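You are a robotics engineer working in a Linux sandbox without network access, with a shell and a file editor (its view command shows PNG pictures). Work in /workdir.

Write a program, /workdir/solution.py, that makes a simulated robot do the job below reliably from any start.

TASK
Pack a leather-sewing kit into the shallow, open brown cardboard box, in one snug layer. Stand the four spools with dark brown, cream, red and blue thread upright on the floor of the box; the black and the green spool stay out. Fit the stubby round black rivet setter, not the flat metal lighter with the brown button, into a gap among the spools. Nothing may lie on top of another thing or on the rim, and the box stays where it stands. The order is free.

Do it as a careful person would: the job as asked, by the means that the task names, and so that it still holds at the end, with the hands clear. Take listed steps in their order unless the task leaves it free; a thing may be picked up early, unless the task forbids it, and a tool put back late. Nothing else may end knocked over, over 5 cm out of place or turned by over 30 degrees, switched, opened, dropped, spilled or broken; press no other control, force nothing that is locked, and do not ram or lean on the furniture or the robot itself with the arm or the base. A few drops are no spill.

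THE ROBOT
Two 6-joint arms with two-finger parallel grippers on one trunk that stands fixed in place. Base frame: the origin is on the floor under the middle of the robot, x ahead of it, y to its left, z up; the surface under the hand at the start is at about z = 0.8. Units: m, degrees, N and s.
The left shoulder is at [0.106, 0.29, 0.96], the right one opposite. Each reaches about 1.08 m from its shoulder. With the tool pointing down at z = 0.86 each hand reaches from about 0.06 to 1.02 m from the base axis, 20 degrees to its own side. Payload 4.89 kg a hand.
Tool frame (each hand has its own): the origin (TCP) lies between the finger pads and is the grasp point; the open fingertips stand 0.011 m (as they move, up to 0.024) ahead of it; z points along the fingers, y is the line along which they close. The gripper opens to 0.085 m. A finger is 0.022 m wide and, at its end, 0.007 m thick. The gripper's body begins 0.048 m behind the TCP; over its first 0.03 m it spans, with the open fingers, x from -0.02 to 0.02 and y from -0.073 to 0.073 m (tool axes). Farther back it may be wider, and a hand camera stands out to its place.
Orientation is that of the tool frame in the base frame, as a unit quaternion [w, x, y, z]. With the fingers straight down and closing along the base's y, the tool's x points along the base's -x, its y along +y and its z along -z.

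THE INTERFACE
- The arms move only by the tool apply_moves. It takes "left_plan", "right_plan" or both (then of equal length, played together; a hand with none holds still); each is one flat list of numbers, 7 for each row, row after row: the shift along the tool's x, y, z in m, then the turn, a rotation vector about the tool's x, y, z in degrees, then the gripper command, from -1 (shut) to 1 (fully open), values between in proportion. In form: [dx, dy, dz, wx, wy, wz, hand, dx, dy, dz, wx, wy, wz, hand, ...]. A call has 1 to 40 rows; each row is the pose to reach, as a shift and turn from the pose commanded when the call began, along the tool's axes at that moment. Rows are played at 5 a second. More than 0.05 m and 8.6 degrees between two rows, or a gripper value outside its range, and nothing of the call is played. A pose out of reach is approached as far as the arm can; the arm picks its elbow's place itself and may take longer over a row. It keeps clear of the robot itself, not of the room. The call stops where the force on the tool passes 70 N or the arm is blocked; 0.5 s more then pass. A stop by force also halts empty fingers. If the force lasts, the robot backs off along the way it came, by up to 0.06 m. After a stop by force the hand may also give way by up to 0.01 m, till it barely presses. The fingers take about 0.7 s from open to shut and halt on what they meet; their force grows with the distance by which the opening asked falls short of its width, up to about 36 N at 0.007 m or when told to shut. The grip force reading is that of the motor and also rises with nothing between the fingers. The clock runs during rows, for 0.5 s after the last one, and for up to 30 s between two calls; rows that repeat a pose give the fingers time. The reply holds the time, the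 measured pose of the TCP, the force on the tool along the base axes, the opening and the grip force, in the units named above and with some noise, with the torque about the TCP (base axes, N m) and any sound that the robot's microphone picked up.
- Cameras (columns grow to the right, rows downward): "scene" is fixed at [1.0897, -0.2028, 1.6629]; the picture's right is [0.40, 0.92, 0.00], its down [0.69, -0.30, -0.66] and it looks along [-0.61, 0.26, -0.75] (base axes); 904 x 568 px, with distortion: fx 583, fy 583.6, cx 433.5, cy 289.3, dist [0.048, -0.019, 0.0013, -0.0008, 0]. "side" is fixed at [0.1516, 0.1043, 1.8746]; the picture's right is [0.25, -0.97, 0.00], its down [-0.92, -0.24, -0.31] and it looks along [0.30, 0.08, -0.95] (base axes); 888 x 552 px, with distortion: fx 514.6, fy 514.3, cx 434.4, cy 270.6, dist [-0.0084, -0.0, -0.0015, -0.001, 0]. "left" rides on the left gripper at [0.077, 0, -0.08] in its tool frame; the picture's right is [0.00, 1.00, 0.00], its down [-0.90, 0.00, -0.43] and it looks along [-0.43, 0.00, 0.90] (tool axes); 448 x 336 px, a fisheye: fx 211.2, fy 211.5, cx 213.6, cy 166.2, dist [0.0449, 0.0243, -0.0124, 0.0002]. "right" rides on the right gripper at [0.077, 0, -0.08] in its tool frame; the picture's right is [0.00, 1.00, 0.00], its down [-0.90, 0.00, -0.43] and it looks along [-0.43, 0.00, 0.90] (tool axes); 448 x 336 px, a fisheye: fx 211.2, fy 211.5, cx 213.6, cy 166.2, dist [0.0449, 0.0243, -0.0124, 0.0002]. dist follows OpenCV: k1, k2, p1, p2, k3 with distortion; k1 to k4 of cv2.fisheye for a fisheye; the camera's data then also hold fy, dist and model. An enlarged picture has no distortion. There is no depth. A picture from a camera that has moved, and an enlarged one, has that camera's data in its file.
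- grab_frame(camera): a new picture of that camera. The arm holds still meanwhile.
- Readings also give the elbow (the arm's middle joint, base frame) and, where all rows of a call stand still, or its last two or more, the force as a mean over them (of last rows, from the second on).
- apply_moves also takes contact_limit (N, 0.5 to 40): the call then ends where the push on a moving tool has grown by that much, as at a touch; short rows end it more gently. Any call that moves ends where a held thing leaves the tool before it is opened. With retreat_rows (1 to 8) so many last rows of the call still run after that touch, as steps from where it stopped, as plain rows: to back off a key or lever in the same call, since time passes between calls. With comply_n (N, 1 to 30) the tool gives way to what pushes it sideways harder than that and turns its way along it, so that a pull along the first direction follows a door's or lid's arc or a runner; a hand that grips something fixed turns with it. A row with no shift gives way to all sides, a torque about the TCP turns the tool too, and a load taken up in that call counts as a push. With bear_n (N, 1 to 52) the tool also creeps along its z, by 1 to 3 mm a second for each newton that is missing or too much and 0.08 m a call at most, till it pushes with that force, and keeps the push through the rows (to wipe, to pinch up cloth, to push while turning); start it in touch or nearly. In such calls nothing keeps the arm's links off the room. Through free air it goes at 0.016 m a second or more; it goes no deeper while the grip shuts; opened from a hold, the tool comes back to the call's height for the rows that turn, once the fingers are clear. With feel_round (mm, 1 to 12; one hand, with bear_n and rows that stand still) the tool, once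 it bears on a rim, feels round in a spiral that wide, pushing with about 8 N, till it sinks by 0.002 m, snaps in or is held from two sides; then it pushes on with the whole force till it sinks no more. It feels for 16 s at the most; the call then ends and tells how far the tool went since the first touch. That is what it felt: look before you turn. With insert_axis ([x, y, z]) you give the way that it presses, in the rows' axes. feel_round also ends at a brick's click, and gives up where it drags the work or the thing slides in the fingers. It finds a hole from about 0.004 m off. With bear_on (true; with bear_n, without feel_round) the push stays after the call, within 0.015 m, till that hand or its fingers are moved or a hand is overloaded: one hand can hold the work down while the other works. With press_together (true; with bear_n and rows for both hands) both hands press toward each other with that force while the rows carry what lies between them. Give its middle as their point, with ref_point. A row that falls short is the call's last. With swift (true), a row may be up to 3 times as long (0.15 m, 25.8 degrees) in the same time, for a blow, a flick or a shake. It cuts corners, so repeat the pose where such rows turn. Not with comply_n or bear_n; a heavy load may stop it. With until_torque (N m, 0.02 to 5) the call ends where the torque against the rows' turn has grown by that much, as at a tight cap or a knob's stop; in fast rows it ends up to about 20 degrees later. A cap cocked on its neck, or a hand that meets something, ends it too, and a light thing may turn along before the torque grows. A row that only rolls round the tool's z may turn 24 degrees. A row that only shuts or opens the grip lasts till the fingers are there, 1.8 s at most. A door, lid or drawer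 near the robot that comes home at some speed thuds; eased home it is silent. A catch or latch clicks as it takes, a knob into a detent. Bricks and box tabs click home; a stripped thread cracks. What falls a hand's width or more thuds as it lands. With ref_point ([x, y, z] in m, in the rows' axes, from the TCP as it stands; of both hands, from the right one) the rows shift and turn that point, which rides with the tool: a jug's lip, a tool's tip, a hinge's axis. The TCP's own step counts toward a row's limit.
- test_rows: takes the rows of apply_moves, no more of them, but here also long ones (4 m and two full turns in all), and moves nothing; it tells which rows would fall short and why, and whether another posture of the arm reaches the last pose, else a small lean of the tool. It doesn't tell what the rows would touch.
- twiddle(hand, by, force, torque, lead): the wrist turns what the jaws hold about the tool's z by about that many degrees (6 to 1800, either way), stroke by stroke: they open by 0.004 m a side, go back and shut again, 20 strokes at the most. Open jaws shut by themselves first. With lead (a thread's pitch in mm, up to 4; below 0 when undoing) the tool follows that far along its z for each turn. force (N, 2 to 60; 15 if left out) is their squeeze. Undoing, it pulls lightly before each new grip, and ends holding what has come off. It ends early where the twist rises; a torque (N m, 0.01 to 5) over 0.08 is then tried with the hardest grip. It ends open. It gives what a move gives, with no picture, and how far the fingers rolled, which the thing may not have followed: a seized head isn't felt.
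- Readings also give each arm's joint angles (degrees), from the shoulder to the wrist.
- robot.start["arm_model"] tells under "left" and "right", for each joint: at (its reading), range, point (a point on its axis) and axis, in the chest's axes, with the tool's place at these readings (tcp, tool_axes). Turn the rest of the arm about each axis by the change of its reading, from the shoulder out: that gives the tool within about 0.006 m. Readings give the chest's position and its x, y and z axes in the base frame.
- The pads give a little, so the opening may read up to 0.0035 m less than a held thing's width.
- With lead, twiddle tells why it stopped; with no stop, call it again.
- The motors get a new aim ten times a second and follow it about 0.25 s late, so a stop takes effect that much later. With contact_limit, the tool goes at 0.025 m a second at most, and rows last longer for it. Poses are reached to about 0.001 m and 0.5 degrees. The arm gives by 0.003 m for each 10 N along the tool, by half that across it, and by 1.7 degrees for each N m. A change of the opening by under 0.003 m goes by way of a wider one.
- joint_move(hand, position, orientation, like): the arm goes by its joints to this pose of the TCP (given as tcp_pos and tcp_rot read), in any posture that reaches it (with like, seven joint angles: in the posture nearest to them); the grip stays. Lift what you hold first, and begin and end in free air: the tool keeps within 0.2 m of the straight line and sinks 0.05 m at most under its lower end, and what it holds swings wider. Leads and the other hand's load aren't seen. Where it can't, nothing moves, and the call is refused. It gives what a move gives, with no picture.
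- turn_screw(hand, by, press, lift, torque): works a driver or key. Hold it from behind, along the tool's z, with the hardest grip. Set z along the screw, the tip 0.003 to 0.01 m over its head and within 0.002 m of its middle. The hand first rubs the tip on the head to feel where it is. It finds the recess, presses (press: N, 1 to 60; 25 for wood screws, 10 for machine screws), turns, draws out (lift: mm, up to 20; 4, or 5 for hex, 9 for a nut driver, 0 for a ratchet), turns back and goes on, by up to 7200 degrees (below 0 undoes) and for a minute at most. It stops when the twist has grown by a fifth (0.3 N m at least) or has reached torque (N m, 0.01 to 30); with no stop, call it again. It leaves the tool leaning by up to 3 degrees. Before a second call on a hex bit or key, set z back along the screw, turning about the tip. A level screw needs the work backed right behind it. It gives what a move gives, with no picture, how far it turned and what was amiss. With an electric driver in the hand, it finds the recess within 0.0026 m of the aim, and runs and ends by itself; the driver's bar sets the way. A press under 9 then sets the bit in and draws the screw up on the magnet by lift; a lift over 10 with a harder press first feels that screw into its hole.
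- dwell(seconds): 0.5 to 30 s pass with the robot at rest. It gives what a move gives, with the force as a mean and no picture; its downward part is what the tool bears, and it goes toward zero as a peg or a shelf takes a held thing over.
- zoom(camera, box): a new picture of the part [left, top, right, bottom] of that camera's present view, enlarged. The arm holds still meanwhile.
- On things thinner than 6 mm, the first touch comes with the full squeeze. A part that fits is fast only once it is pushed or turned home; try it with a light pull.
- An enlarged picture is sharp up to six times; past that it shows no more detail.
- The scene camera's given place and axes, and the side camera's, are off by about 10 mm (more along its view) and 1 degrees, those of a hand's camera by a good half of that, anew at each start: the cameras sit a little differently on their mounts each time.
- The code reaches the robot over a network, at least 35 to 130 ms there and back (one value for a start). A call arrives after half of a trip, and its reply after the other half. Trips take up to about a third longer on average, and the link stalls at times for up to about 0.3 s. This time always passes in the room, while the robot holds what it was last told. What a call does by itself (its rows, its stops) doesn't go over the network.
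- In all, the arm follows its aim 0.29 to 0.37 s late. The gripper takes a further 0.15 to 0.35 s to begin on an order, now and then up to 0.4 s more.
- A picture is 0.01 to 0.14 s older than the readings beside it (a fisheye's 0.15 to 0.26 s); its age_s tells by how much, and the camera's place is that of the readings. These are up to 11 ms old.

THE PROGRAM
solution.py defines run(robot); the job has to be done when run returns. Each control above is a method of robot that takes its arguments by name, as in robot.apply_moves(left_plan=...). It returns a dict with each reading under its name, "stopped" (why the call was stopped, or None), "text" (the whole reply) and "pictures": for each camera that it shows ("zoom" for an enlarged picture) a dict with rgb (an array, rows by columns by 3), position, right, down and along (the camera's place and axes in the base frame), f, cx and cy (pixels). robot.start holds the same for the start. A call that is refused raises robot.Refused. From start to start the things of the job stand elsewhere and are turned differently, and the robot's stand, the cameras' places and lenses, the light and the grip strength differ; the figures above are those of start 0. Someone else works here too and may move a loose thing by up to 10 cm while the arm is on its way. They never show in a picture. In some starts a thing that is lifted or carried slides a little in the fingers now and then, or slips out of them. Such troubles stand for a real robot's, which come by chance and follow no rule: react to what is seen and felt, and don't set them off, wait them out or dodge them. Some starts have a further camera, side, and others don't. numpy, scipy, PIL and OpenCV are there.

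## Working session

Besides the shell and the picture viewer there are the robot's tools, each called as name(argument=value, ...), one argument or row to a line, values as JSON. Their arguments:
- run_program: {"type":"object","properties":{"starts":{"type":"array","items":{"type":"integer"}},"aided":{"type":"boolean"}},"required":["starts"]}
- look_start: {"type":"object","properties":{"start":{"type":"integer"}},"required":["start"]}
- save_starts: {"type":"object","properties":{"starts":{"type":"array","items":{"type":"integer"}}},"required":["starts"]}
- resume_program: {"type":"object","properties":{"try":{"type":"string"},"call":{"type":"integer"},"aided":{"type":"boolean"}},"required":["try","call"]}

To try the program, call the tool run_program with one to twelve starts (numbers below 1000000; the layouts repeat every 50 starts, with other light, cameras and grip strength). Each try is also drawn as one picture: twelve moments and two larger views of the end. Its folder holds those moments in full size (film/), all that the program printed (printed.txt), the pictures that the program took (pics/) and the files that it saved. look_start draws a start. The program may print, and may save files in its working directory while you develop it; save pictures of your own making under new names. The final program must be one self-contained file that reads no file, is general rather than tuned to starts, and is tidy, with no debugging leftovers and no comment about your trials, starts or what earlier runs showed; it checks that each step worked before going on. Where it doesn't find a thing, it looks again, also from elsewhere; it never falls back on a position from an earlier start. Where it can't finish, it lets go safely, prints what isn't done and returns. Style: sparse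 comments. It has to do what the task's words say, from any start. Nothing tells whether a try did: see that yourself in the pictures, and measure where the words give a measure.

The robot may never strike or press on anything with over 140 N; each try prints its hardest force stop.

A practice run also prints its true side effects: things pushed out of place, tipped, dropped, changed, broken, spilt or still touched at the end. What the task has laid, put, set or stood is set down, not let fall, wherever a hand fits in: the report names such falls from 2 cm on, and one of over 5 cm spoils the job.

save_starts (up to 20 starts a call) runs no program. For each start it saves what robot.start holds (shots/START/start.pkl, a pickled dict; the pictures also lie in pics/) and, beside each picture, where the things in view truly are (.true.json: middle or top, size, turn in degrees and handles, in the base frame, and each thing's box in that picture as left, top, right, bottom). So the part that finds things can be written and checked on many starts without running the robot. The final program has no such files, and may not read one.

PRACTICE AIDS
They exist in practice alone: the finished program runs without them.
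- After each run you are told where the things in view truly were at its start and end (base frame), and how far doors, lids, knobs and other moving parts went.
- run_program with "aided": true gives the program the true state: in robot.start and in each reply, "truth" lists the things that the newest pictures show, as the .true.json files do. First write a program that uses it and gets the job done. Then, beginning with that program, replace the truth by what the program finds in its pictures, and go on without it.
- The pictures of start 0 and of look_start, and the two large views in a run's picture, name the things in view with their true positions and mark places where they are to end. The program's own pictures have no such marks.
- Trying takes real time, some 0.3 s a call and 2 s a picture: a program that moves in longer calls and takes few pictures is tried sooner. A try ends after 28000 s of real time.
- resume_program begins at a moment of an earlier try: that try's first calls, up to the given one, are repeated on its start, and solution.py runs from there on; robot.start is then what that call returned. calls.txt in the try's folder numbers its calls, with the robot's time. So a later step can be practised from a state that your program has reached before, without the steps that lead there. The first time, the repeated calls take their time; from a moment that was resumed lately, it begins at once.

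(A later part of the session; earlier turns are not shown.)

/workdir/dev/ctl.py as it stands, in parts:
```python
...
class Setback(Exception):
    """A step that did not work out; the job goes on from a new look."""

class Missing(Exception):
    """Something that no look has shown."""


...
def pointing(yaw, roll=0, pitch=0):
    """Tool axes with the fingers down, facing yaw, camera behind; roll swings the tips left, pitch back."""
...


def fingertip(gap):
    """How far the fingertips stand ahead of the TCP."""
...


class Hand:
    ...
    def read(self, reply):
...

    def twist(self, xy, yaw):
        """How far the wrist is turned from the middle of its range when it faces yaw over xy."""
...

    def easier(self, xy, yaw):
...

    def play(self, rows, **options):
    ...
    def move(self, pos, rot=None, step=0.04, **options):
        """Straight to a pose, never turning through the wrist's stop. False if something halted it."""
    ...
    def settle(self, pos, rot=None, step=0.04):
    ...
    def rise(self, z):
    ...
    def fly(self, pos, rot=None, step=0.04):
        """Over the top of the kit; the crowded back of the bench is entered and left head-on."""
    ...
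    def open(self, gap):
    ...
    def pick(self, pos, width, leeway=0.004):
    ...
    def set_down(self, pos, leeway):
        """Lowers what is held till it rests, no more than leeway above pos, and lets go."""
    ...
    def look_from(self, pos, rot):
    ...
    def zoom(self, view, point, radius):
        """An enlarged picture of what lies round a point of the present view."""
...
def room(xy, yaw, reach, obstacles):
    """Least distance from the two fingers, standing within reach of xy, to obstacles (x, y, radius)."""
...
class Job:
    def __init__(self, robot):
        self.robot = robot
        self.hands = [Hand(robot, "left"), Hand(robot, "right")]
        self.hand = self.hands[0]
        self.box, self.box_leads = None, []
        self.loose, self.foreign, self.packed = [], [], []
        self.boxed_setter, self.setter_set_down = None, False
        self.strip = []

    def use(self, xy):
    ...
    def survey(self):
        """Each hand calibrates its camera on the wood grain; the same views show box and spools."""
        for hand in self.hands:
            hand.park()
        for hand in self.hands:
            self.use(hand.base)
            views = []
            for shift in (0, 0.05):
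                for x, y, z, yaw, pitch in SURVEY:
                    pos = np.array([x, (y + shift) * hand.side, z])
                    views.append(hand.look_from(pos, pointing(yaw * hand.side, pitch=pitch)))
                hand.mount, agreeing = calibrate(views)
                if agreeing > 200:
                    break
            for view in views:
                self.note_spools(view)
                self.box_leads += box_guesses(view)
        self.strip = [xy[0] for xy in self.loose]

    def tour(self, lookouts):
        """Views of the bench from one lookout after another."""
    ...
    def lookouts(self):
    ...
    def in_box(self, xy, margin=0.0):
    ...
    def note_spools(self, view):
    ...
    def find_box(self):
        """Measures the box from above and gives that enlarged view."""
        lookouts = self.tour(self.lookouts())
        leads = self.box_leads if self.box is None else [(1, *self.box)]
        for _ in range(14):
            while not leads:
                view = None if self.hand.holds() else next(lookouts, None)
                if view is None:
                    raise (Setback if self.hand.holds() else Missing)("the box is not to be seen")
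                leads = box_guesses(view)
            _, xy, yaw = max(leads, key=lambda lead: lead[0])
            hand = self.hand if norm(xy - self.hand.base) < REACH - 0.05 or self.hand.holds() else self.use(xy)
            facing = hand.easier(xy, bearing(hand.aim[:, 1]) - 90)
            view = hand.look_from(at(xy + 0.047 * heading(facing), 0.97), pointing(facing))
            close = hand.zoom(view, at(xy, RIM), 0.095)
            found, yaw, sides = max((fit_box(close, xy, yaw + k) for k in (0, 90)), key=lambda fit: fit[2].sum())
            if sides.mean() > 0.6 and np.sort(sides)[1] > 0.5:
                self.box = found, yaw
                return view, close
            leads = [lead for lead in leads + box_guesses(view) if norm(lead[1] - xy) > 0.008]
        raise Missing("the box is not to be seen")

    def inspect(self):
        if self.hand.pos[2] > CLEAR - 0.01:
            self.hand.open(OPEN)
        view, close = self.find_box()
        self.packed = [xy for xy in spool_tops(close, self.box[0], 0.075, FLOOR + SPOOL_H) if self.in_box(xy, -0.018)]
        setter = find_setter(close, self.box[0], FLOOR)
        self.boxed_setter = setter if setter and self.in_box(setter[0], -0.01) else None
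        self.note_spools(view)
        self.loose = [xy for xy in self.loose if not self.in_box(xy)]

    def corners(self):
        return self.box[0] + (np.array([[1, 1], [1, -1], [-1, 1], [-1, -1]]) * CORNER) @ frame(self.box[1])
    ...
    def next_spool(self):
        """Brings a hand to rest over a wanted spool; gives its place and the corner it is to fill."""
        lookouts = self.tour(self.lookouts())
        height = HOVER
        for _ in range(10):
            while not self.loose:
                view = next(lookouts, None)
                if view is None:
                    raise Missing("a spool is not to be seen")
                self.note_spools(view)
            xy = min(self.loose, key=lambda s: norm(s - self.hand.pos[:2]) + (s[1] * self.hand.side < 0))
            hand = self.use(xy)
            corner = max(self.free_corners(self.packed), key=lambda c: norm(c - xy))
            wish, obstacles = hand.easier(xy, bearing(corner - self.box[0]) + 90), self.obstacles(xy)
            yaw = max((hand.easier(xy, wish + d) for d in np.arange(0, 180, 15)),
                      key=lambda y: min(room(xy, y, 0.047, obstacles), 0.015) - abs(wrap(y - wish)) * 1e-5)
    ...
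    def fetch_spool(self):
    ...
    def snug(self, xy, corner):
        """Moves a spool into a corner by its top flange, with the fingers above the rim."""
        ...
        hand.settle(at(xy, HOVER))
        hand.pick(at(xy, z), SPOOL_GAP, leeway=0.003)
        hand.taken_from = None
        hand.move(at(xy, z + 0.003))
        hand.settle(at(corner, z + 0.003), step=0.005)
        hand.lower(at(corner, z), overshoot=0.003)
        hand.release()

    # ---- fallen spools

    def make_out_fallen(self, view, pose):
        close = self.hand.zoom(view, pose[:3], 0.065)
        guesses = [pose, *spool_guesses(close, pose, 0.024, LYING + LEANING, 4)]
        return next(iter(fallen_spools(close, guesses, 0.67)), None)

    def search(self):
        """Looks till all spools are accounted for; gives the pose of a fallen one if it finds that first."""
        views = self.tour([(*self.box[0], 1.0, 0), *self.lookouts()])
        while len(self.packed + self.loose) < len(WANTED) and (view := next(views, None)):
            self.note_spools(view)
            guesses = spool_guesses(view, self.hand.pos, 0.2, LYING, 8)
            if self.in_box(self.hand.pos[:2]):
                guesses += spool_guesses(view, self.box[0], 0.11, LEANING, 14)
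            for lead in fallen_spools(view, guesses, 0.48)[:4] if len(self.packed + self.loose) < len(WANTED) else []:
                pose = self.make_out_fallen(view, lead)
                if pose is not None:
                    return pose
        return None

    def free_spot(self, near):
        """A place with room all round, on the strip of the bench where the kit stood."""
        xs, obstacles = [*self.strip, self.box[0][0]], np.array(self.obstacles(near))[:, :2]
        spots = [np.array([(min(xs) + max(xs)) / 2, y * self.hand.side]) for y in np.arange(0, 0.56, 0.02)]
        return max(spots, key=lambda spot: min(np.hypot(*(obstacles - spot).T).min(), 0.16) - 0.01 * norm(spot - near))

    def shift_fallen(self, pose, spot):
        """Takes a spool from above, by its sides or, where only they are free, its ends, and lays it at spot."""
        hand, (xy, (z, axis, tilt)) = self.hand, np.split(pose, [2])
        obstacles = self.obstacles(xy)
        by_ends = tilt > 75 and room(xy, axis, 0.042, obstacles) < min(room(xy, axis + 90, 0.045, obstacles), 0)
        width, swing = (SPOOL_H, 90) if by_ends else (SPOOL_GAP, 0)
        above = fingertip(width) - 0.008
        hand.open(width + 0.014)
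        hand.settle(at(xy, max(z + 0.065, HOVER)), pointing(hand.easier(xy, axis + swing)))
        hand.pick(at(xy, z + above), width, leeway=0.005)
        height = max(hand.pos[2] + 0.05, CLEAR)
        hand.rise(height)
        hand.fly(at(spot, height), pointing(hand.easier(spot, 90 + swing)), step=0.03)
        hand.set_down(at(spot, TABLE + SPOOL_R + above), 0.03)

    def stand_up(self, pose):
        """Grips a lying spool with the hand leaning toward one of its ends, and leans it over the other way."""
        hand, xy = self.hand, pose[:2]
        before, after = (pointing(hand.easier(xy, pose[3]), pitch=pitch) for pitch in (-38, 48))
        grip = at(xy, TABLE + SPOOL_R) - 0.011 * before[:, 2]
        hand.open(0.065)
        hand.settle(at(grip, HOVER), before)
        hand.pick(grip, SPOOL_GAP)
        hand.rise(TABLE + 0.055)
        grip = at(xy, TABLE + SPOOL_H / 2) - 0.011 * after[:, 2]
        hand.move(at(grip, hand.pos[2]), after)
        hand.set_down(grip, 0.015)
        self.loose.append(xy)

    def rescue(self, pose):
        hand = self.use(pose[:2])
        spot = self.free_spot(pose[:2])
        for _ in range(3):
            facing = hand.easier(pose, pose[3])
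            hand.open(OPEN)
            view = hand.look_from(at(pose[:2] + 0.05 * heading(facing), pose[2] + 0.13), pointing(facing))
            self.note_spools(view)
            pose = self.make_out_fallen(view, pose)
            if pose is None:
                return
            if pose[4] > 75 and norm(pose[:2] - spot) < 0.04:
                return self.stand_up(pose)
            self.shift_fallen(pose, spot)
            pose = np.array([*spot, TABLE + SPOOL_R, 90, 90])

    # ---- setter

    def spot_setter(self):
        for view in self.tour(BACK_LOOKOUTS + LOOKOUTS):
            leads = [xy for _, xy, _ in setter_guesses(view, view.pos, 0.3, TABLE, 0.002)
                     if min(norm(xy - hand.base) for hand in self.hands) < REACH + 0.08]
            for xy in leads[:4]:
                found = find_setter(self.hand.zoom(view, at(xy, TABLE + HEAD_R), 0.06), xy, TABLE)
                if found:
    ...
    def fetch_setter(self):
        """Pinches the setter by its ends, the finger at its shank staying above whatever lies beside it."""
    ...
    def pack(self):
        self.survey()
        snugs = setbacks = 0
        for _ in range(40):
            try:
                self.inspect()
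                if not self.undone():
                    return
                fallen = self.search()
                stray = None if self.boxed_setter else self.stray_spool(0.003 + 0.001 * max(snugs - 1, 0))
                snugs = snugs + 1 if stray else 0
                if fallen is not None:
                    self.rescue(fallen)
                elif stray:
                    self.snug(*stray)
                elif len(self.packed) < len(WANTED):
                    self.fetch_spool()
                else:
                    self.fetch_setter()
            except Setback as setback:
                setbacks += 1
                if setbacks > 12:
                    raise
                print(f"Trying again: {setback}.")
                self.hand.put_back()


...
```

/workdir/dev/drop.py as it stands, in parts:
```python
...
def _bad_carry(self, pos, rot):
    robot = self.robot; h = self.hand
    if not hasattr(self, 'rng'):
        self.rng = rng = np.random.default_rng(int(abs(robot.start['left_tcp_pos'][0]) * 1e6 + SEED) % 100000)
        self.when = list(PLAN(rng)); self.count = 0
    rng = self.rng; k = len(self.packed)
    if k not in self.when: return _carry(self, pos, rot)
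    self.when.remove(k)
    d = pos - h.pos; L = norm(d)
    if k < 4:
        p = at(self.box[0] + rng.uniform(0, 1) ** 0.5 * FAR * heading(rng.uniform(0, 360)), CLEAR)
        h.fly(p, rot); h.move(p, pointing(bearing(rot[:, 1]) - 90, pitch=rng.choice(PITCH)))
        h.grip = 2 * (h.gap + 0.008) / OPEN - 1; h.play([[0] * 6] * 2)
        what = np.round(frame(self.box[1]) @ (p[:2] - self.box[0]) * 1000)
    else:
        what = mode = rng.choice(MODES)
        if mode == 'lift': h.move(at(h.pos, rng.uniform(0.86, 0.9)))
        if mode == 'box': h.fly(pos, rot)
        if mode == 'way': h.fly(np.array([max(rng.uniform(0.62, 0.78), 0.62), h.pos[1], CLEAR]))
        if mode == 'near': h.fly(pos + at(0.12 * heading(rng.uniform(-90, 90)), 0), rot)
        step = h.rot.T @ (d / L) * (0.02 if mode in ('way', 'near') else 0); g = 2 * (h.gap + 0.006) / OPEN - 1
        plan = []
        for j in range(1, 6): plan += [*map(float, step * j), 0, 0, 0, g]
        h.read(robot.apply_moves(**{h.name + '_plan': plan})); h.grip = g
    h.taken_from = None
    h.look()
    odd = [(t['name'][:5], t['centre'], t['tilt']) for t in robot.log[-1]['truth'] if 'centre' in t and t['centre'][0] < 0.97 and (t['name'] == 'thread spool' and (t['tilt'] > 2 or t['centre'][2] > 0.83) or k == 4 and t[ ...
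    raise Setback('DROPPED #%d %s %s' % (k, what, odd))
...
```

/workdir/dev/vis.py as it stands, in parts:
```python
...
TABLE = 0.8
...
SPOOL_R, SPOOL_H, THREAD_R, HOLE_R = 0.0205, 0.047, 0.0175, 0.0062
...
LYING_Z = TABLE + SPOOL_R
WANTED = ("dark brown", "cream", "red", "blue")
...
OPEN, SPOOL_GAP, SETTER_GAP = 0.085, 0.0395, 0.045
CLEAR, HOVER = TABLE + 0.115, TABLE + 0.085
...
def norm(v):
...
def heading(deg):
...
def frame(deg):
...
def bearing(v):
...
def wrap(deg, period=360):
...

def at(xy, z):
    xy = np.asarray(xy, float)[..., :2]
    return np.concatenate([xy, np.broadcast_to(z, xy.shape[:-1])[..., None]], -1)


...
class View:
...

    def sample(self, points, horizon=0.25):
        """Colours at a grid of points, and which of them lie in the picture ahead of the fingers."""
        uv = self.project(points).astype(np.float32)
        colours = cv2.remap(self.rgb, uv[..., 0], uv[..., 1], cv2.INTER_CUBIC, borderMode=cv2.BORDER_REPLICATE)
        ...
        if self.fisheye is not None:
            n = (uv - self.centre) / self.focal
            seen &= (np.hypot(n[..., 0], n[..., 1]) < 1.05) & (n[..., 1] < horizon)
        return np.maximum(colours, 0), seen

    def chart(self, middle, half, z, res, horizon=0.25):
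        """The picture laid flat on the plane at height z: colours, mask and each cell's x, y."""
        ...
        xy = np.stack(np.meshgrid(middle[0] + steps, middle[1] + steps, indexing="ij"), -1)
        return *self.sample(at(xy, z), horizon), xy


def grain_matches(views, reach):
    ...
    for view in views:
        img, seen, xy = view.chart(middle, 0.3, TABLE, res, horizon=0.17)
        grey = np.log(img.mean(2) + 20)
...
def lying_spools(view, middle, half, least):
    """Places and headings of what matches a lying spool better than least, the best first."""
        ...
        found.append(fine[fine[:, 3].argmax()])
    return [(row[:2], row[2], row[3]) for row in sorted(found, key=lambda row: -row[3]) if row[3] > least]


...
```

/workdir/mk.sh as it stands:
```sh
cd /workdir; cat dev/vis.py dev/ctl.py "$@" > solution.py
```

```bash
cd /workdir && python3 - <<'E'
s=open('dev/vis.py').read()
s=s.replace("return [(row[:2], row[2], row[3]) for row in","return [(row[:2], row[2]) for row in")
s=s.replace("    def sample(self, points, horizon=0.25):","    def sample(self, points, lowest=0.25):")
s=s.replace("& (n[..., 1] < horizon)","& (n[..., 1] < lowest)")
s=s.replace("def chart(self, middle, half, z, res, horizon=0.25):","def chart(self, middle, half, z, res, lowest=0.25):")
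s=s.replace("self.sample(at(xy, z), horizon)","self.sample(at(xy, z), lowest)")
s=s.replace("horizon=0.17","lowest=0.17")
open('dev/vis.py','w').write(s)

s=open('dev/ctl.py').read()
a=s.index('    # ---- fallen spools'); b=s.index('    # ---- setter')
new='''    # ---- fallen spools

    def search(self):
        """Looks till all spools are accounted for; gives place and heading of a fallen one if that shows first."""
        views = self.tour([(*self.box[0], 1.0, 0), *self.lookouts()])
        while len(self.packed + self.loose) < len(WANTED) and (view := next(views, None)):
            self.note_spools(view)
            for xy, _ in lying_spools(view, self.hand.pos, 0.2, 0.52)[:3]:
                if fallen := self.zoom_on_fallen(view, xy):
                    return fallen
        return None

    def zoom_on_fallen(self, view, xy):
        return next(iter(lying_spools(self.hand.zoom(view, at(xy, LYING_Z), 0.065), xy, 0.024, 0.65)), None)

    def measure_fallen(self, xy, axis):
        hand, facing = self.hand, self.hand.easier(xy, axis)
        hand.open(OPEN)
        fallen = self.zoom_on_fallen(hand.look_from(at(xy + 0.05 * heading(facing), 0.95), pointing(facing)), xy)
        if not fallen:
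            raise Setback("the fallen spool is not where it was")
        return fallen

    def shift_fallen(self, xy, axis):
        """Lays a fallen spool in the clear with its top outward, and gives that place."""
        hand, obstacles, outward = self.hand, np.array(self.obstacles(xy)), 90 * self.hand.side
        spots = [np.array([self.kit_x, y * hand.side]) for y in np.arange(0.1, 0.66, 0.02)]
        spot = max(spots, key=lambda s: min(np.hypot(*(obstacles[:, :2] - s).T).min(), 0.2) - 0.01 * norm(s - xy))
        # A spool topples away from what it strikes.
        top = toward(axis, bearing(xy - min(obstacles[:, :2], key=lambda p: norm(p - xy))))
        grips = [(swing, width) for swing, width in ((0, SPOOL_GAP), (180, SPOOL_GAP), (90, SPOOL_H), (270, SPOOL_H))
                 if room(xy, top + swing, width / 2 + 0.018, obstacles) > 0]
        if not grips:
            raise Missing("there is no room for the fingers beside a fallen spool")
        swing, width = min(grips, key=lambda grip: max(abs(hand.twist(xy, top + grip[0])),
                                                       abs(hand.twist(spot, outward + grip[0]))))
        z = LYING_Z + fingertip(width) - 0.008
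        hand.open(width + 0.01)
        hand.settle(at(xy, HOVER), pointing(top + swing))
        hand.pick(at(xy, z), width)
        hand.fly(at(spot, CLEAR), pointing(outward + swing), step=0.03)
        hand.set_down(at(spot, z), 0.03)
        return spot

    def stand_up(self, xy, axis):
        """Grips a lying spool with the hand leaning outward, and leans it over inward."""
        hand = self.hand
        before, after = (pointing(toward(axis, -90 * hand.side), pitch=pitch) for pitch in (-38, 48))
        grip = at(xy, LYING_Z) - 0.011 * before[:, 2]
        hand.open(0.065)
        hand.settle(at(grip, HOVER), before)
        hand.pick(grip, SPOOL_GAP)
        hand.rise(TABLE + 0.055)
        grip = at(xy, TABLE + SPOOL_H / 2) - 0.011 * after[:, 2]
        hand.move(at(grip, hand.pos[2]), after)
        hand.set_down(grip, 0.015)
        self.loose.append(xy)

    def rescue(self, xy, axis):
        self.use(xy)
        spot = self.shift_fallen(*self.measure_fallen(xy, axis))
        self.stand_up(*self.measure_fallen(spot, 90))

'''
s=s[:a]+new+s[b:]
s=s.replace("        self.strip = []\n","        self.kit_x = None\n")
s=s.replace("        self.strip = [xy[0] for xy in self.loose]\n","")
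s=s.replace('''        self.loose = [xy for xy in self.loose if not self.in_box(xy)]
''','''        self.loose = [xy for xy in self.loose if not self.in_box(xy)]
        self.kit_x = self.kit_x or np.median([xy[0] for xy in (self.box[0], *self.loose)])
''')
s=s.replace('''                if fallen is not None:
                    self.rescue(fallen)
                elif stray:
                    self.snug(*stray)
                elif len(self.packed) < len(WANTED):
                    self.fetch_spool()
                else:
                    self.fetch_setter()
''','''                if fallen:
                    self.rescue(*fallen)
                elif stray:
                    self.snug(*stray)
                elif len(self.packed) == len(WANTED):
                    self.fetch_setter()
                elif self.loose:
                    self.fetch_spool()
                else:
                    raise Missing("a spool is not to be seen")
''')
s=s.replace('''        lookouts = self.tour(self.lookouts())
        height = HOVER
        for _ in range(10):
            while not self.loose:
                view = next(lookouts, None)
                if view is None:
                    raise Missing("a spool is not to be seen")
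                self.note_spools(view)
''','''        height = HOVER
        for _ in range(10):
            if not self.loose:
                break
''')
s=s.replace('''class Missing(Exception):
    """Something that no look has shown."""''','''class Impasse(Exception):
    """Something that no further try will mend."""''').replace('Missing','Impasse')
open('dev/ctl.py','w').write(s)

s=open('dev/vis.py').read()
s=s.replace('''def at(xy, z):''','''def toward(axis, deg):
    """Of an axis' two headings, the one nearer to deg."""
    return deg + wrap(axis - deg, 180)


def at(xy, z):''')
open('dev/vis.py','w').write(s)
E
sed -i 's/^SEED = 1; FAR = 0.1; PITCH = .*/SEED = 2; FAR = 0.1; PITCH = [0]; MODES = ["lift", "box", "way", "near"]/' dev/drop.py
python3 - <<'E'
s=open('/workdir/dev/drop.py').read()
s=s.replace("p = at(self.box[0] + rng.uniform(0, 1) ** 0.5 * FAR * heading(rng.uniform(0, 360)), CLEAR)",
"u = (h.pos[:2] - self.box[0]); u /= np.abs(frame(self.box[1]) @ u).max(); p = at(self.box[0] + u * (0.06 + rng.choice([-1, 1]) * rng.uniform(0.004, 0.018)), CLEAR)")
s=s.replace("h.grip = 2 * (h.gap + 0.008) / OPEN - 1; h.play([[0] * 6] * 2)","h.grip = 2 * (h.gap + 0.012) / OPEN - 1; h.play([[0] * 6] * 2)")
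open('/workdir/dev/drop.py','w').write(s)
E
sh mk.sh dev/hook.py dev/drop.py; python3 -c "import ast;ast.parse(open('/workdir/solution.py').read())"; grep -n "fingertip\b" dev/ctl.py | head -3; tail -3 dev/drop.py
```

```text
22:def fingertip(gap):
342:        hand, grip_z = self.hand, SPOOL_H - 0.028 + fingertip(2 * SPOOL_R)
361:        hand, z = self.hand, RIM + 0.0025 + fingertip(2 * SPOOL_R)
Job.carry = _bad_carry
SEED = 2; FAR = 0.1; PITCH = [0]; MODES = ["lift", "box", "way", "near"]
PLAN = lambda rng: sorted(rng.choice(4, 2, replace=False))
```

run_program(
  starts=[102,105,106,109],
  aided=true,
)

```text
start 102: the program ran to its end; ended at 585 s after 393 calls; force stops 0; side effects: spool tipped; picture: runs/018_start102/film.png
truly, at the start (base frame, m): thread spool middle [0.579, 0.244, 0.823], turned -150.0 degrees; gift box top [0.541, 0.043, 0.804], turned -80.0 degrees; thread spool middle [0.444, -0.077, 0.823], turned 77.0 degrees; thread spool middle [0.377, -0.437, 0.823], turned -46.0 degrees; thread spool middle [0.358, -0.351, 0.823], turned 21.0 degrees; rivet setter middle [0.855, 0.087, 0.81], turned -85.0 degrees; gift box middle [0.541, 0.043, 0.82], turned -80.0 degrees; edge slicker middle [0.688, -0.37, 0.812], turned -8.0 degrees; sanding block middle [0.655, -0.22, 0.815], turned -85.0 degrees; clamp knob middle [0.76, 0.253, 0.88], turned to 0.0 degrees (shut -660.0, open 1800.0); leather coaster middle [0.775, -0.3, 0.802], turned -30.0 degrees; moving jaw middle [0.809, 0.272, 0.935], slid to 0.0 (shut -0.006, open 0.015); wool dauber middle [0.702, -0.044, 0.807], turned 120.0 degrees; wool dauber middle [0.687, -0.093, 0.807], turned 112.0 degrees; hard felt block middle [0.68, -0.54, 0.809], turned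 -70.0 degrees; leather coaster middle [0.87, -0.37, 0.802], turned -60.0 degrees
truly, at the end (base frame, m): thread spool middle [0.511, 0.002, 0.827], turned -149.0 degrees; gift box top [0.542, 0.043, 0.804], turned -80.0 degrees; thread spool middle [0.498, 0.071, 0.827], turned -22.0 degrees; thread spool middle [0.585, 0.016, 0.827], turned -110.0 degrees; thread spool middle [0.574, 0.083, 0.827], turned 22.0 degrees; rivet setter middle [0.543, 0.043, 0.814], turned 10.0 degrees; hard felt block middle [0.68, -0.54, 0.809], turned -70.0 degrees; edge slicker middle [0.688, -0.37, 0.812], turned -8.0 degrees; glue brush middle [0.63, 0.7, 0.805], turned -86.0 degrees; edge burnisher plug middle [0.805, -0.597, 0.9], turned 180.0 degrees; sanding block middle [0.655, -0.22, 0.815], turned -85.0 degrees
truly, parts that move: clamp knob turns from -660 (shut) to 1800 (open) degrees: 0 at the start, 0 to 0 on the way, 0 at the end; moving jaw slides from -6 (shut) to 15 (open) mm: 0 at the start, 0 to 0 on the way, 0 at the end; lighter button slides from 0 (shut) to 3 (open) mm: -0 at the start, -0 to -0 on the way, -0 at the end
64 Trying again: DROPPED #0 [-60.  71.] [('threa', [0.453, -0.038, 0.819], 90)].
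176 Trying again: DROPPED #1 [-43.  24.] [('threa', [0.513, 0.036, 0.823], 90)].
393 The kit is packed.
t 585.3 real 499

start 105: the program ran to its end; ended at 706 s after 477 calls; force stops 0; side effects: none; picture: runs/018_start105/film.png
truly, at the start (base frame, m): thread spool middle [0.411, 0.398, 0.823], turned -134.0 degrees; gift box top [0.46, 0.017, 0.804], turned 157.0 degrees; thread spool middle [0.393, 0.235, 0.823], turned -79.0 degrees; thread spool middle [0.302, -0.083, 0.823], turned 30.0 degrees; thread spool middle [0.353, -0.162, 0.823], turned 47.0 degrees; rivet setter middle [0.805, 0.087, 0.81], turned -85.0 degrees; moving jaw middle [0.759, 0.272, 0.935], slid to 0.0 (shut -0.006, open 0.015); clamp knob middle [0.71, 0.253, 0.88], turned to 0.0 degrees (shut -660.0, open 1800.0); wool dauber middle [0.637, -0.093, 0.807], turned 112.0 degrees; sanding block middle [0.605, -0.22, 0.815], turned -85.0 degrees; wool dauber middle [0.652, -0.044, 0.807], turned 120.0 degrees; unstitched key pouch middle [0.855, 0.297, 1.06], turned -87.0 degrees; gift box middle [0.46, 0.017, 0.82], turned 157.0 degrees; harness needle middle [0.903, 0.282, 1.079], turned -82.0 degrees; waxed thread middle [0.897, 0.307, 0.928]; edge slicker middle [0.638, -0.37, 0.812], turned -8.0 degrees
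truly, at the end (base frame, m): thread spool middle [0.414, -0.003, 0.827], turned -133.0 degrees; gift box top [0.461, 0.017, 0.804], turned 157.0 degrees; thread spool middle [0.478, -0.03, 0.827], turned -79.0 degrees; thread spool middle [0.441, 0.063, 0.827], turned 23.0 degrees; thread spool middle [0.507, 0.038, 0.827], turned -90.0 degrees; rivet setter middle [0.46, 0.016, 0.814], turned -113.0 degrees; hard felt block middle [0.63, -0.54, 0.809], turned -70.0 degrees; edge slicker middle [0.638, -0.37, 0.812], turned -8.0 degrees; edge burnisher plug middle [0.755, -0.597, 0.9], turned 180.0 degrees; glue brush middle [0.58, 0.7, 0.805], turned -86.0 degrees; moving jaw middle [0.759, 0.272, 0.935], slid to 0.0 (shut -0.006, open 0.015); clamp knob middle [0.71, 0.253, 0.88], turned to 0.0 degrees (shut -660.0, open 1800.0); sanding block middle [0.605, -0.22, 0.815], turned -85.0 degrees; door key middle [0.726, 0.634, 0.802], turned -10.0 degrees
truly, parts that move: moving jaw slides from -6 (shut) to 15 (open) mm: 0 at the start, 0 to 0 on the way, 0 at the end; clamp knob turns from -660 (shut) to 1800 (open) degrees: 0 at the start, 0 to 0 on the way, 0 at the end; lighter button slides from 0 (shut) to 3 (open) mm: -0 at the start, -0 to -0 on the way, -0 at the end; orange pouch flap turns from 0 (shut) to 165 (open) degrees: -0 at the start, -0 to -0 on the way, -0 at the end
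75 Trying again: DROPPED #0 [ 6. 45.] [('threa', [0.453, 0.014, 0.823], 90)].
231 Trying again: it slipped out of the fingers.
279 Trying again: it slipped out of the fingers.
352 Trying again: DROPPED #3 [11. 71.] [('threa', [0.416, -0.072, 0.819], 90)].
477 The kit is packed.
t 705.8 real 586

start 106: the program ran to its end; ended at 1133 s after 670 calls; force stops 0; side effects: none; picture: runs/018_start106/film.png
truly, at the start (base frame, m): thread spool middle [0.377, 0.288, 0.823], turned 19.0 degrees; gift box top [0.475, -0.011, 0.804], turned 154.0 degrees; thread spool middle [0.559, 0.193, 0.823], turned 139.0 degrees; thread spool middle [0.379, -0.136, 0.823], turned 78.0 degrees; thread spool middle [0.421, -0.431, 0.823], turned -119.0 degrees; rivet setter middle [0.855, 0.087, 0.81], turned -85.0 degrees; moving jaw middle [0.809, 0.272, 0.935], slid to 0.0 (shut -0.006, open 0.015); clamp knob middle [0.76, 0.253, 0.88], turned to 0.0 degrees (shut -660.0, open 1800.0); unstitched key pouch middle [0.905, 0.297, 1.06], turned -87.0 degrees; sanding block middle [0.655, -0.22, 0.815], turned -85.0 degrees; wool dauber middle [0.687, -0.093, 0.807], turned 112.0 degrees; harness needle middle [0.953, 0.282, 1.079], turned -82.0 degrees; waxed thread middle [0.947, 0.307, 0.928]; edge slicker middle [0.688, -0.37, 0.812], turned -8.0 degrees; wool dauber middle [0.702, -0.044, 0.807], turned 120.0 degrees; leather coaster middle [0.775, -0.3, 0.802], turned -30.0 degrees
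truly, at the end (base frame, m): thread spool middle [0.489, -0.059, 0.827], turned 36.0 degrees; gift box top [0.475, -0.011, 0.804], turned 154.0 degrees; thread spool middle [0.427, -0.029, 0.827], turned -101.0 degrees; thread spool middle [0.521, 0.006, 0.827], turned 27.0 degrees; thread spool middle [0.461, 0.038, 0.827], turned -120.0 degrees; rivet setter middle [0.472, -0.011, 0.814], turned -116.0 degrees; hard felt block middle [0.68, -0.54, 0.809], turned -70.0 degrees; edge slicker middle [0.688, -0.37, 0.812], turned -8.0 degrees; glue brush middle [0.63, 0.7, 0.805], turned -86.0 degrees; edge burnisher plug middle [0.805, -0.597, 0.9], turned 180.0 degrees
truly, parts that move: moving jaw slides from -6 (shut) to 15 (open) mm: 0 at the start, 0 to 0 on the way, 0 at the end; clamp knob turns from -660 (shut) to 1800 (open) degrees: 0 at the start, 0 to 0 on the way, 0 at the end; lighter button slides from 0 (shut) to 3 (open) mm: -0 at the start, -0 to -0 on the way, -0 at the end; orange pouch flap turns from 0 (shut) to 165 (open) degrees: -0 at the start, -0 to -0 on the way, -0 at the end
62 Trying again: DROPPED #0 [14. 71.] [('threa', [0.389, -0.084, 0.819], 90)].
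208 Trying again: DROPPED #2 [  4. -69.] [('threa', [0.484, 0.09, 0.819], 90)].
255 Trying again: the fallen spool is not where it was.
279 Trying again: the fallen spool is not where it was.
303 Trying again: the fallen spool is not where it was.
327 Trying again: the fallen spool is not where it was.
351 Trying again: the fallen spool is not where it was.
375 Trying again: the fallen spool is not where it was.
399 Trying again: the fallen spool is not where it was.
423 Trying again: the fallen spool is not where it was.
462 Trying again: the fallen spool is not where it was.
539 Trying again: no spool could be made out from close by.
670 The kit is packed.
t 1132.6 real 962

start 109: the program ran to its end; ended at 465 s after 336 calls; force stops 0; side effects: none; picture: runs/018_start109/film.png
truly, at the start (base frame, m): thread spool middle [0.508, 0.097, 0.823], turned -31.0 degrees; gift box top [0.464, -0.154, 0.804], turned 146.0 degrees; thread spool middle [0.424, 0.141, 0.823], turned -146.0 degrees; thread spool middle [0.322, -0.173, 0.823], turned 146.0 degrees; thread spool middle [0.511, -0.512, 0.823], turned -135.0 degrees; rivet setter middle [0.805, 0.087, 0.81], turned -85.0 degrees; edge slicker middle [0.638, -0.37, 0.812], turned -8.0 degrees; clamp knob middle [0.71, 0.253, 0.88], turned to 0.0 degrees (shut -660.0, open 1800.0); moving jaw middle [0.759, 0.273, 0.935], slid to 0.0 (shut -0.006, open 0.015); hard felt block middle [0.63, -0.54, 0.809], turned -70.0 degrees; edge burnisher plug middle [0.755, -0.597, 0.9], turned -180.0 degrees; sanding block middle [0.605, -0.22, 0.815], turned -85.0 degrees; leather coaster middle [0.725, -0.3, 0.802], turned -30.0 degrees; wool dauber middle [0.652, -0.044, 0.807], turned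 120.0 degrees; unstitched key pouch middle [0.855, 0.297, 1.06], turned -87.0 degrees; wool dauber middle [0.637, -0.093, 0.807], turned 112.0 degrees
truly, at the end (base frame, m): thread spool middle [0.471, -0.205, 0.827], turned -30.0 degrees; gift box top [0.464, -0.154, 0.804], turned 146.0 degrees; thread spool middle [0.414, -0.165, 0.827], turned -145.0 degrees; thread spool middle [0.513, -0.145, 0.827], turned -61.0 degrees; thread spool middle [0.455, -0.106, 0.827], turned -111.0 degrees; rivet setter middle [0.464, -0.153, 0.814], turned -124.0 degrees; hard felt block middle [0.63, -0.54, 0.809], turned -70.0 degrees; edge slicker middle [0.638, -0.37, 0.812], turned -8.0 degrees; edge burnisher plug middle [0.755, -0.597, 0.9], turned -180.0 degrees; glue brush middle [0.58, 0.7, 0.805], turned -86.0 degrees; moving jaw middle [0.759, 0.273, 0.935], slid to 0.0 (shut -0.006, open 0.015); clamp knob middle [0.71, 0.253, 0.88], turned to 0.0 degrees (shut -660.0, open 1800.0); sanding block middle [0.605, -0.22, 0.815], turned -85.0 degrees; door key middle [0.726, 0.634, 0.802], turned -10.0 degrees
truly, parts that move: clamp knob turns from -660 (shut) to 1800 (open) degrees: 0 at the start, 0 to 0 on the way, 0 at the end; moving jaw slides from -6 (shut) to 15 (open) mm: 0 at the start, 0 to 0 on the way, 0 at the end; lighter button slides from 0 (shut) to 3 (open) mm: -0 at the start, -0 to -0 on the way, -0 at the end
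62 Trying again: DROPPED #0 [78. 71.] [].
126 Trying again: DROPPED #1 [-62.  69.] [('threa', [0.464, -0.278, 0.819], 90)].
336 The kit is packed.
t 465.3 real 405
```

```bash
cd /workdir && grep -n "stand_up<rescue" runs/018_start10*/log.txt | grep -v "<stand_up" | cut -c1-200; echo; sed -n '/^222 /,/^282 /p' runs/018_start105/log.txt | grep -v "look<" | cut -c1-190
```

```text
runs/018_start102/log.txt:108:106 179.2 r stand_up<rescue [0.4452, -0.6316, 0.855] gap 0.0381 F [0.3, 0.4, -0.7]  thread[0, 0, 12] tilt4 
runs/018_start102/log.txt:219:215 346.6 l stand_up<rescue [0.4479, 0.3924, 0.8548] gap 0.0378 F [-0.2, 0.4, -0.1]  thread[1, 0, 12] tilt176 
runs/018_start105/log.txt:117:113 188.4 l stand_up<rescue [0.3931, 0.5913, 0.8561] gap 0.0378 F [-0.2, -0.1, -0.5]  thread[1, 0, 12] tilt4 
runs/018_start105/log.txt:400:390 580.1 r stand_up<rescue [0.3898, -0.2527, 0.8553] gap 0.0381 F [0.3, 0.1, -0.3]  thread[-1, 0, 12] tilt4 
runs/018_start106/log.txt:103:101 167.2 r stand_up<rescue [0.4198, -0.6308, 0.8552] gap 0.0381 F [0.1, -0.9, -0.6]  thread[5, 0, 15] tilt8 
runs/018_start106/log.txt:602:586 1010.6 l stand_up<rescue [0.4208, 0.4905, 0.8547] gap 0.0381 F [-0.1, -0.3, -0.2]  thread[1, 0, 13] tilt4 
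runs/018_start109/log.txt:167:163 242.6 r stand_up<rescue [0.4629, -0.4311, 0.8549] gap 0.0378 F [-0.1, 0.3, -0.8]  thread[-1, 0, 13] tilt3 

222 336.2 l settle<next_spool<fetch_spool [0.3926, 0.5998, 0.915] gap 0.0652 F [0.1, -0.1, 0.8]  
225 338.6 l settle<fetch_spool [0.3925, 0.6002, 0.8813] gap 0.0652 F [-0.9, -0.4, -0.2]  thread[-1, -1, 58] tilt0 
226 339.6 l settle<fetch_spool [0.3924, 0.6019, 0.8793] gap 0.0652 F [-0.3, 0.0, -0.2]  thread[1, 0, 56] tilt0 
227 340.6 l settle<fetch_spool [0.393, 0.5997, 0.8803] gap 0.0652 F [-0.9, 0.9, 0.0]  thread[-1, 0, 57] tilt0 
228 343.0 l lower<pick<fetch_spool [0.3925, 0.6022, 0.8409] gap 0.0652 F [0.4, -0.9, 0.7]  thread[1, 0, 18] tilt0 
229 344.6 l open<grasp<pick<fetch_spool [0.3926, 0.6023, 0.8409] gap 0.041 F [-0.6, -0.1, -0.5]  thread[1, 0, 17] tilt0 
230 346.2 l rise<fetch_spool [0.392, 0.6024, 0.9146] gap 0.041 F [-0.5, -0.3, 0.0]  thread[1, 1, 18] tilt0 
   NEW [0.407, 0.506, 0.823] hand dist 0.142
231 348.8 l fly<carry<_bad_carry<fetch_spool [0.4236, 0.399, 0.9151] gap 0.0 F [-0.3, 1.3, -0.7]  stopped in row 10 (left hand): the held thing left the tool; the commanded pose is now the
>>> Trying again: it slipped out of the fingers.
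232 350.1 l open<release<put_back [0.4231, 0.4008, 0.915] gap 0.0099 F [0.3, -0.6, -1.0]  
233 352.1 l open<inspect [0.4232, 0.4008, 0.915] gap 0.0848 F [-0.1, 0.5, -0.6]  
234 355.9 l fly<look_from<find_box<inspect [0.4776, -0.0268, 0.9669] gap 0.0848 F [0.2, -0.3, 0.3]  
237 357.0 zoom zoom<find_box<inspect
238 360.8 l fly<look_from<tour<search [0.4615, 0.0159, 1.0017] gap 0.0848 F [-0.2, 0.8, 0.8]  
241 361.9 zoom zoom<zoom_on_fallen<search
242 366.8 l fly<look_from<tour<search [0.4193, 0.0987, 1.0612] gap 0.0848 F [0.3, -0.3, 0.3]  
245 372.6 l fly<look_from<tour<search [0.4196, 0.3507, 1.0594] gap 0.0848 F [-0.5, -0.6, -0.4]  
248 377.6 l open<next_spool<fetch_spool [0.4198, 0.3507, 1.0595] gap 0.0649 F [-0.7, -0.5, 0.0]  
249 381.4 l fly<next_spool<fetch_spool [0.4101, 0.505, 0.9138] gap 0.0649 F [0.3, 0.3, -0.3]  
250 382.5 l settle<next_spool<fetch_spool [0.4068, 0.5058, 0.8859] gap 0.0649 F [0.2, -0.2, 0.1]  
251 383.5 l settle<next_spool<fetch_spool [0.4061, 0.5049, 0.8848] gap 0.0649 F [-0.7, -0.2, 0.4]  
254 386.0 l rise<fly<look_from<next_spool<fetch_spool [0.4076, 0.5042, 0.9164] gap 0.0649 F [0.4, 0.9, -0.4]  
255 387.6 l fly<look_from<next_spool<fetch_spool [0.4052, 0.5043, 1.0564] gap 0.0649 F [-1.4, -1.9, 0.6]  
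258 390.6 l fly<next_spool<fetch_spool [0.4097, 0.5072, 0.9192] gap 0.0649 F [0.8, 0.1, 1.2]  
259 391.6 l settle<next_spool<fetch_spool [0.4063, 0.5067, 0.9138] gap 0.0649 F [1.0, -0.7, -1.0]  
260 392.6 l settle<next_spool<fetch_spool [0.4062, 0.5049, 0.915] gap 0.0649 F [1.0, 0.5, 0.9]  
261 393.6 l settle<next_spool<fetch_spool [0.4062, 0.5065, 0.9149] gap 0.0649 F [0.5, 1.2, 0.8]  
264 396.6 l fly<look_from<next_spool<fetch_spool [0.4082, 0.5069, 1.0612] gap 0.0649 F [0.4, -0.4, -0.8]  
267 399.5 l fly<next_spool<fetch_spool [0.4044, 0.5042, 0.9456] gap 0.0649 F [0.5, -0.2, 0.6]  
268 400.5 l settle<next_spool<fetch_spool [0.4074, 0.5054, 0.9437] gap 0.0649 F [0.4, 0.1, -0.2]  
269 401.5 l settle<next_spool<fetch_spool [0.4073, 0.5055, 0.9436] gap 0.0649 F [-0.2, -1.3, 1.1]  
270 402.4 l settle<next_spool<fetch_spool [0.4067, 0.5063, 0.9448] gap 0.0649 F [0.2, 0.7, 0.5]  
273 405.0 l settle<fetch_spool [0.4077, 0.5044, 0.8804] gap 0.0649 F [0.0, -0.5, 0.3]  thread[-2, 0, 57] tilt0 
274 406.0 l settle<fetch_spool [0.4071, 0.5068, 0.8795] gap 0.0649 F [-0.3, 1.2, 0.2]  thread[1, 0, 56] tilt0 
275 407.0 l settle<fetch_spool [0.4077, 0.506, 0.8803] gap 0.0649 F [-0.9, 0.3, 0.0]  thread[0, 1, 57] tilt0 
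276 409.4 l lower<pick<fetch_spool [0.4061, 0.5067, 0.8414] gap 0.0649 F [-0.4, -0.2, 0.7]  thread[1, -1, 18] tilt0 
277 411.7 l open<grasp<pick<fetch_spool [0.4062, 0.5069, 0.8415] gap 0.0398 F [-0.7, -0.1, -0.2]  thread[1, 0, 17] tilt0 
278 413.3 l rise<fetch_spool [0.4063, 0.506, 0.9136] gap 0.0398 F [-0.4, -0.9, 0.0]  thread[1, 0, 19] tilt0 
   NEW [0.442, 0.263, 0.823] hand dist 0.130
279 417.4 l fly<carry<_bad_carry<fetch_spool [0.4566, 0.1751, 0.9175] gap 0.0 F [-0.7, 2.3, 0.0]  stopped in row 18 (left hand): the held thing left the tool; the commanded pose is now the
>>> Trying again: it slipped out of the fingers.
280 418.8 l open<release<put_back [0.4563, 0.178, 0.9175] gap 0.01 F [-0.1, 0.3, -0.4]  
281 420.8 l open<inspect [0.4563, 0.178, 0.9175] gap 0.0845 F [-0.5, -0.3, 0.0]  
282 423.2 l fly<look_from<find_box<inspect [0.4771, -0.0288, 0.9695] gap 0.0845 F [0.7, -0.1, 0.5]  
```

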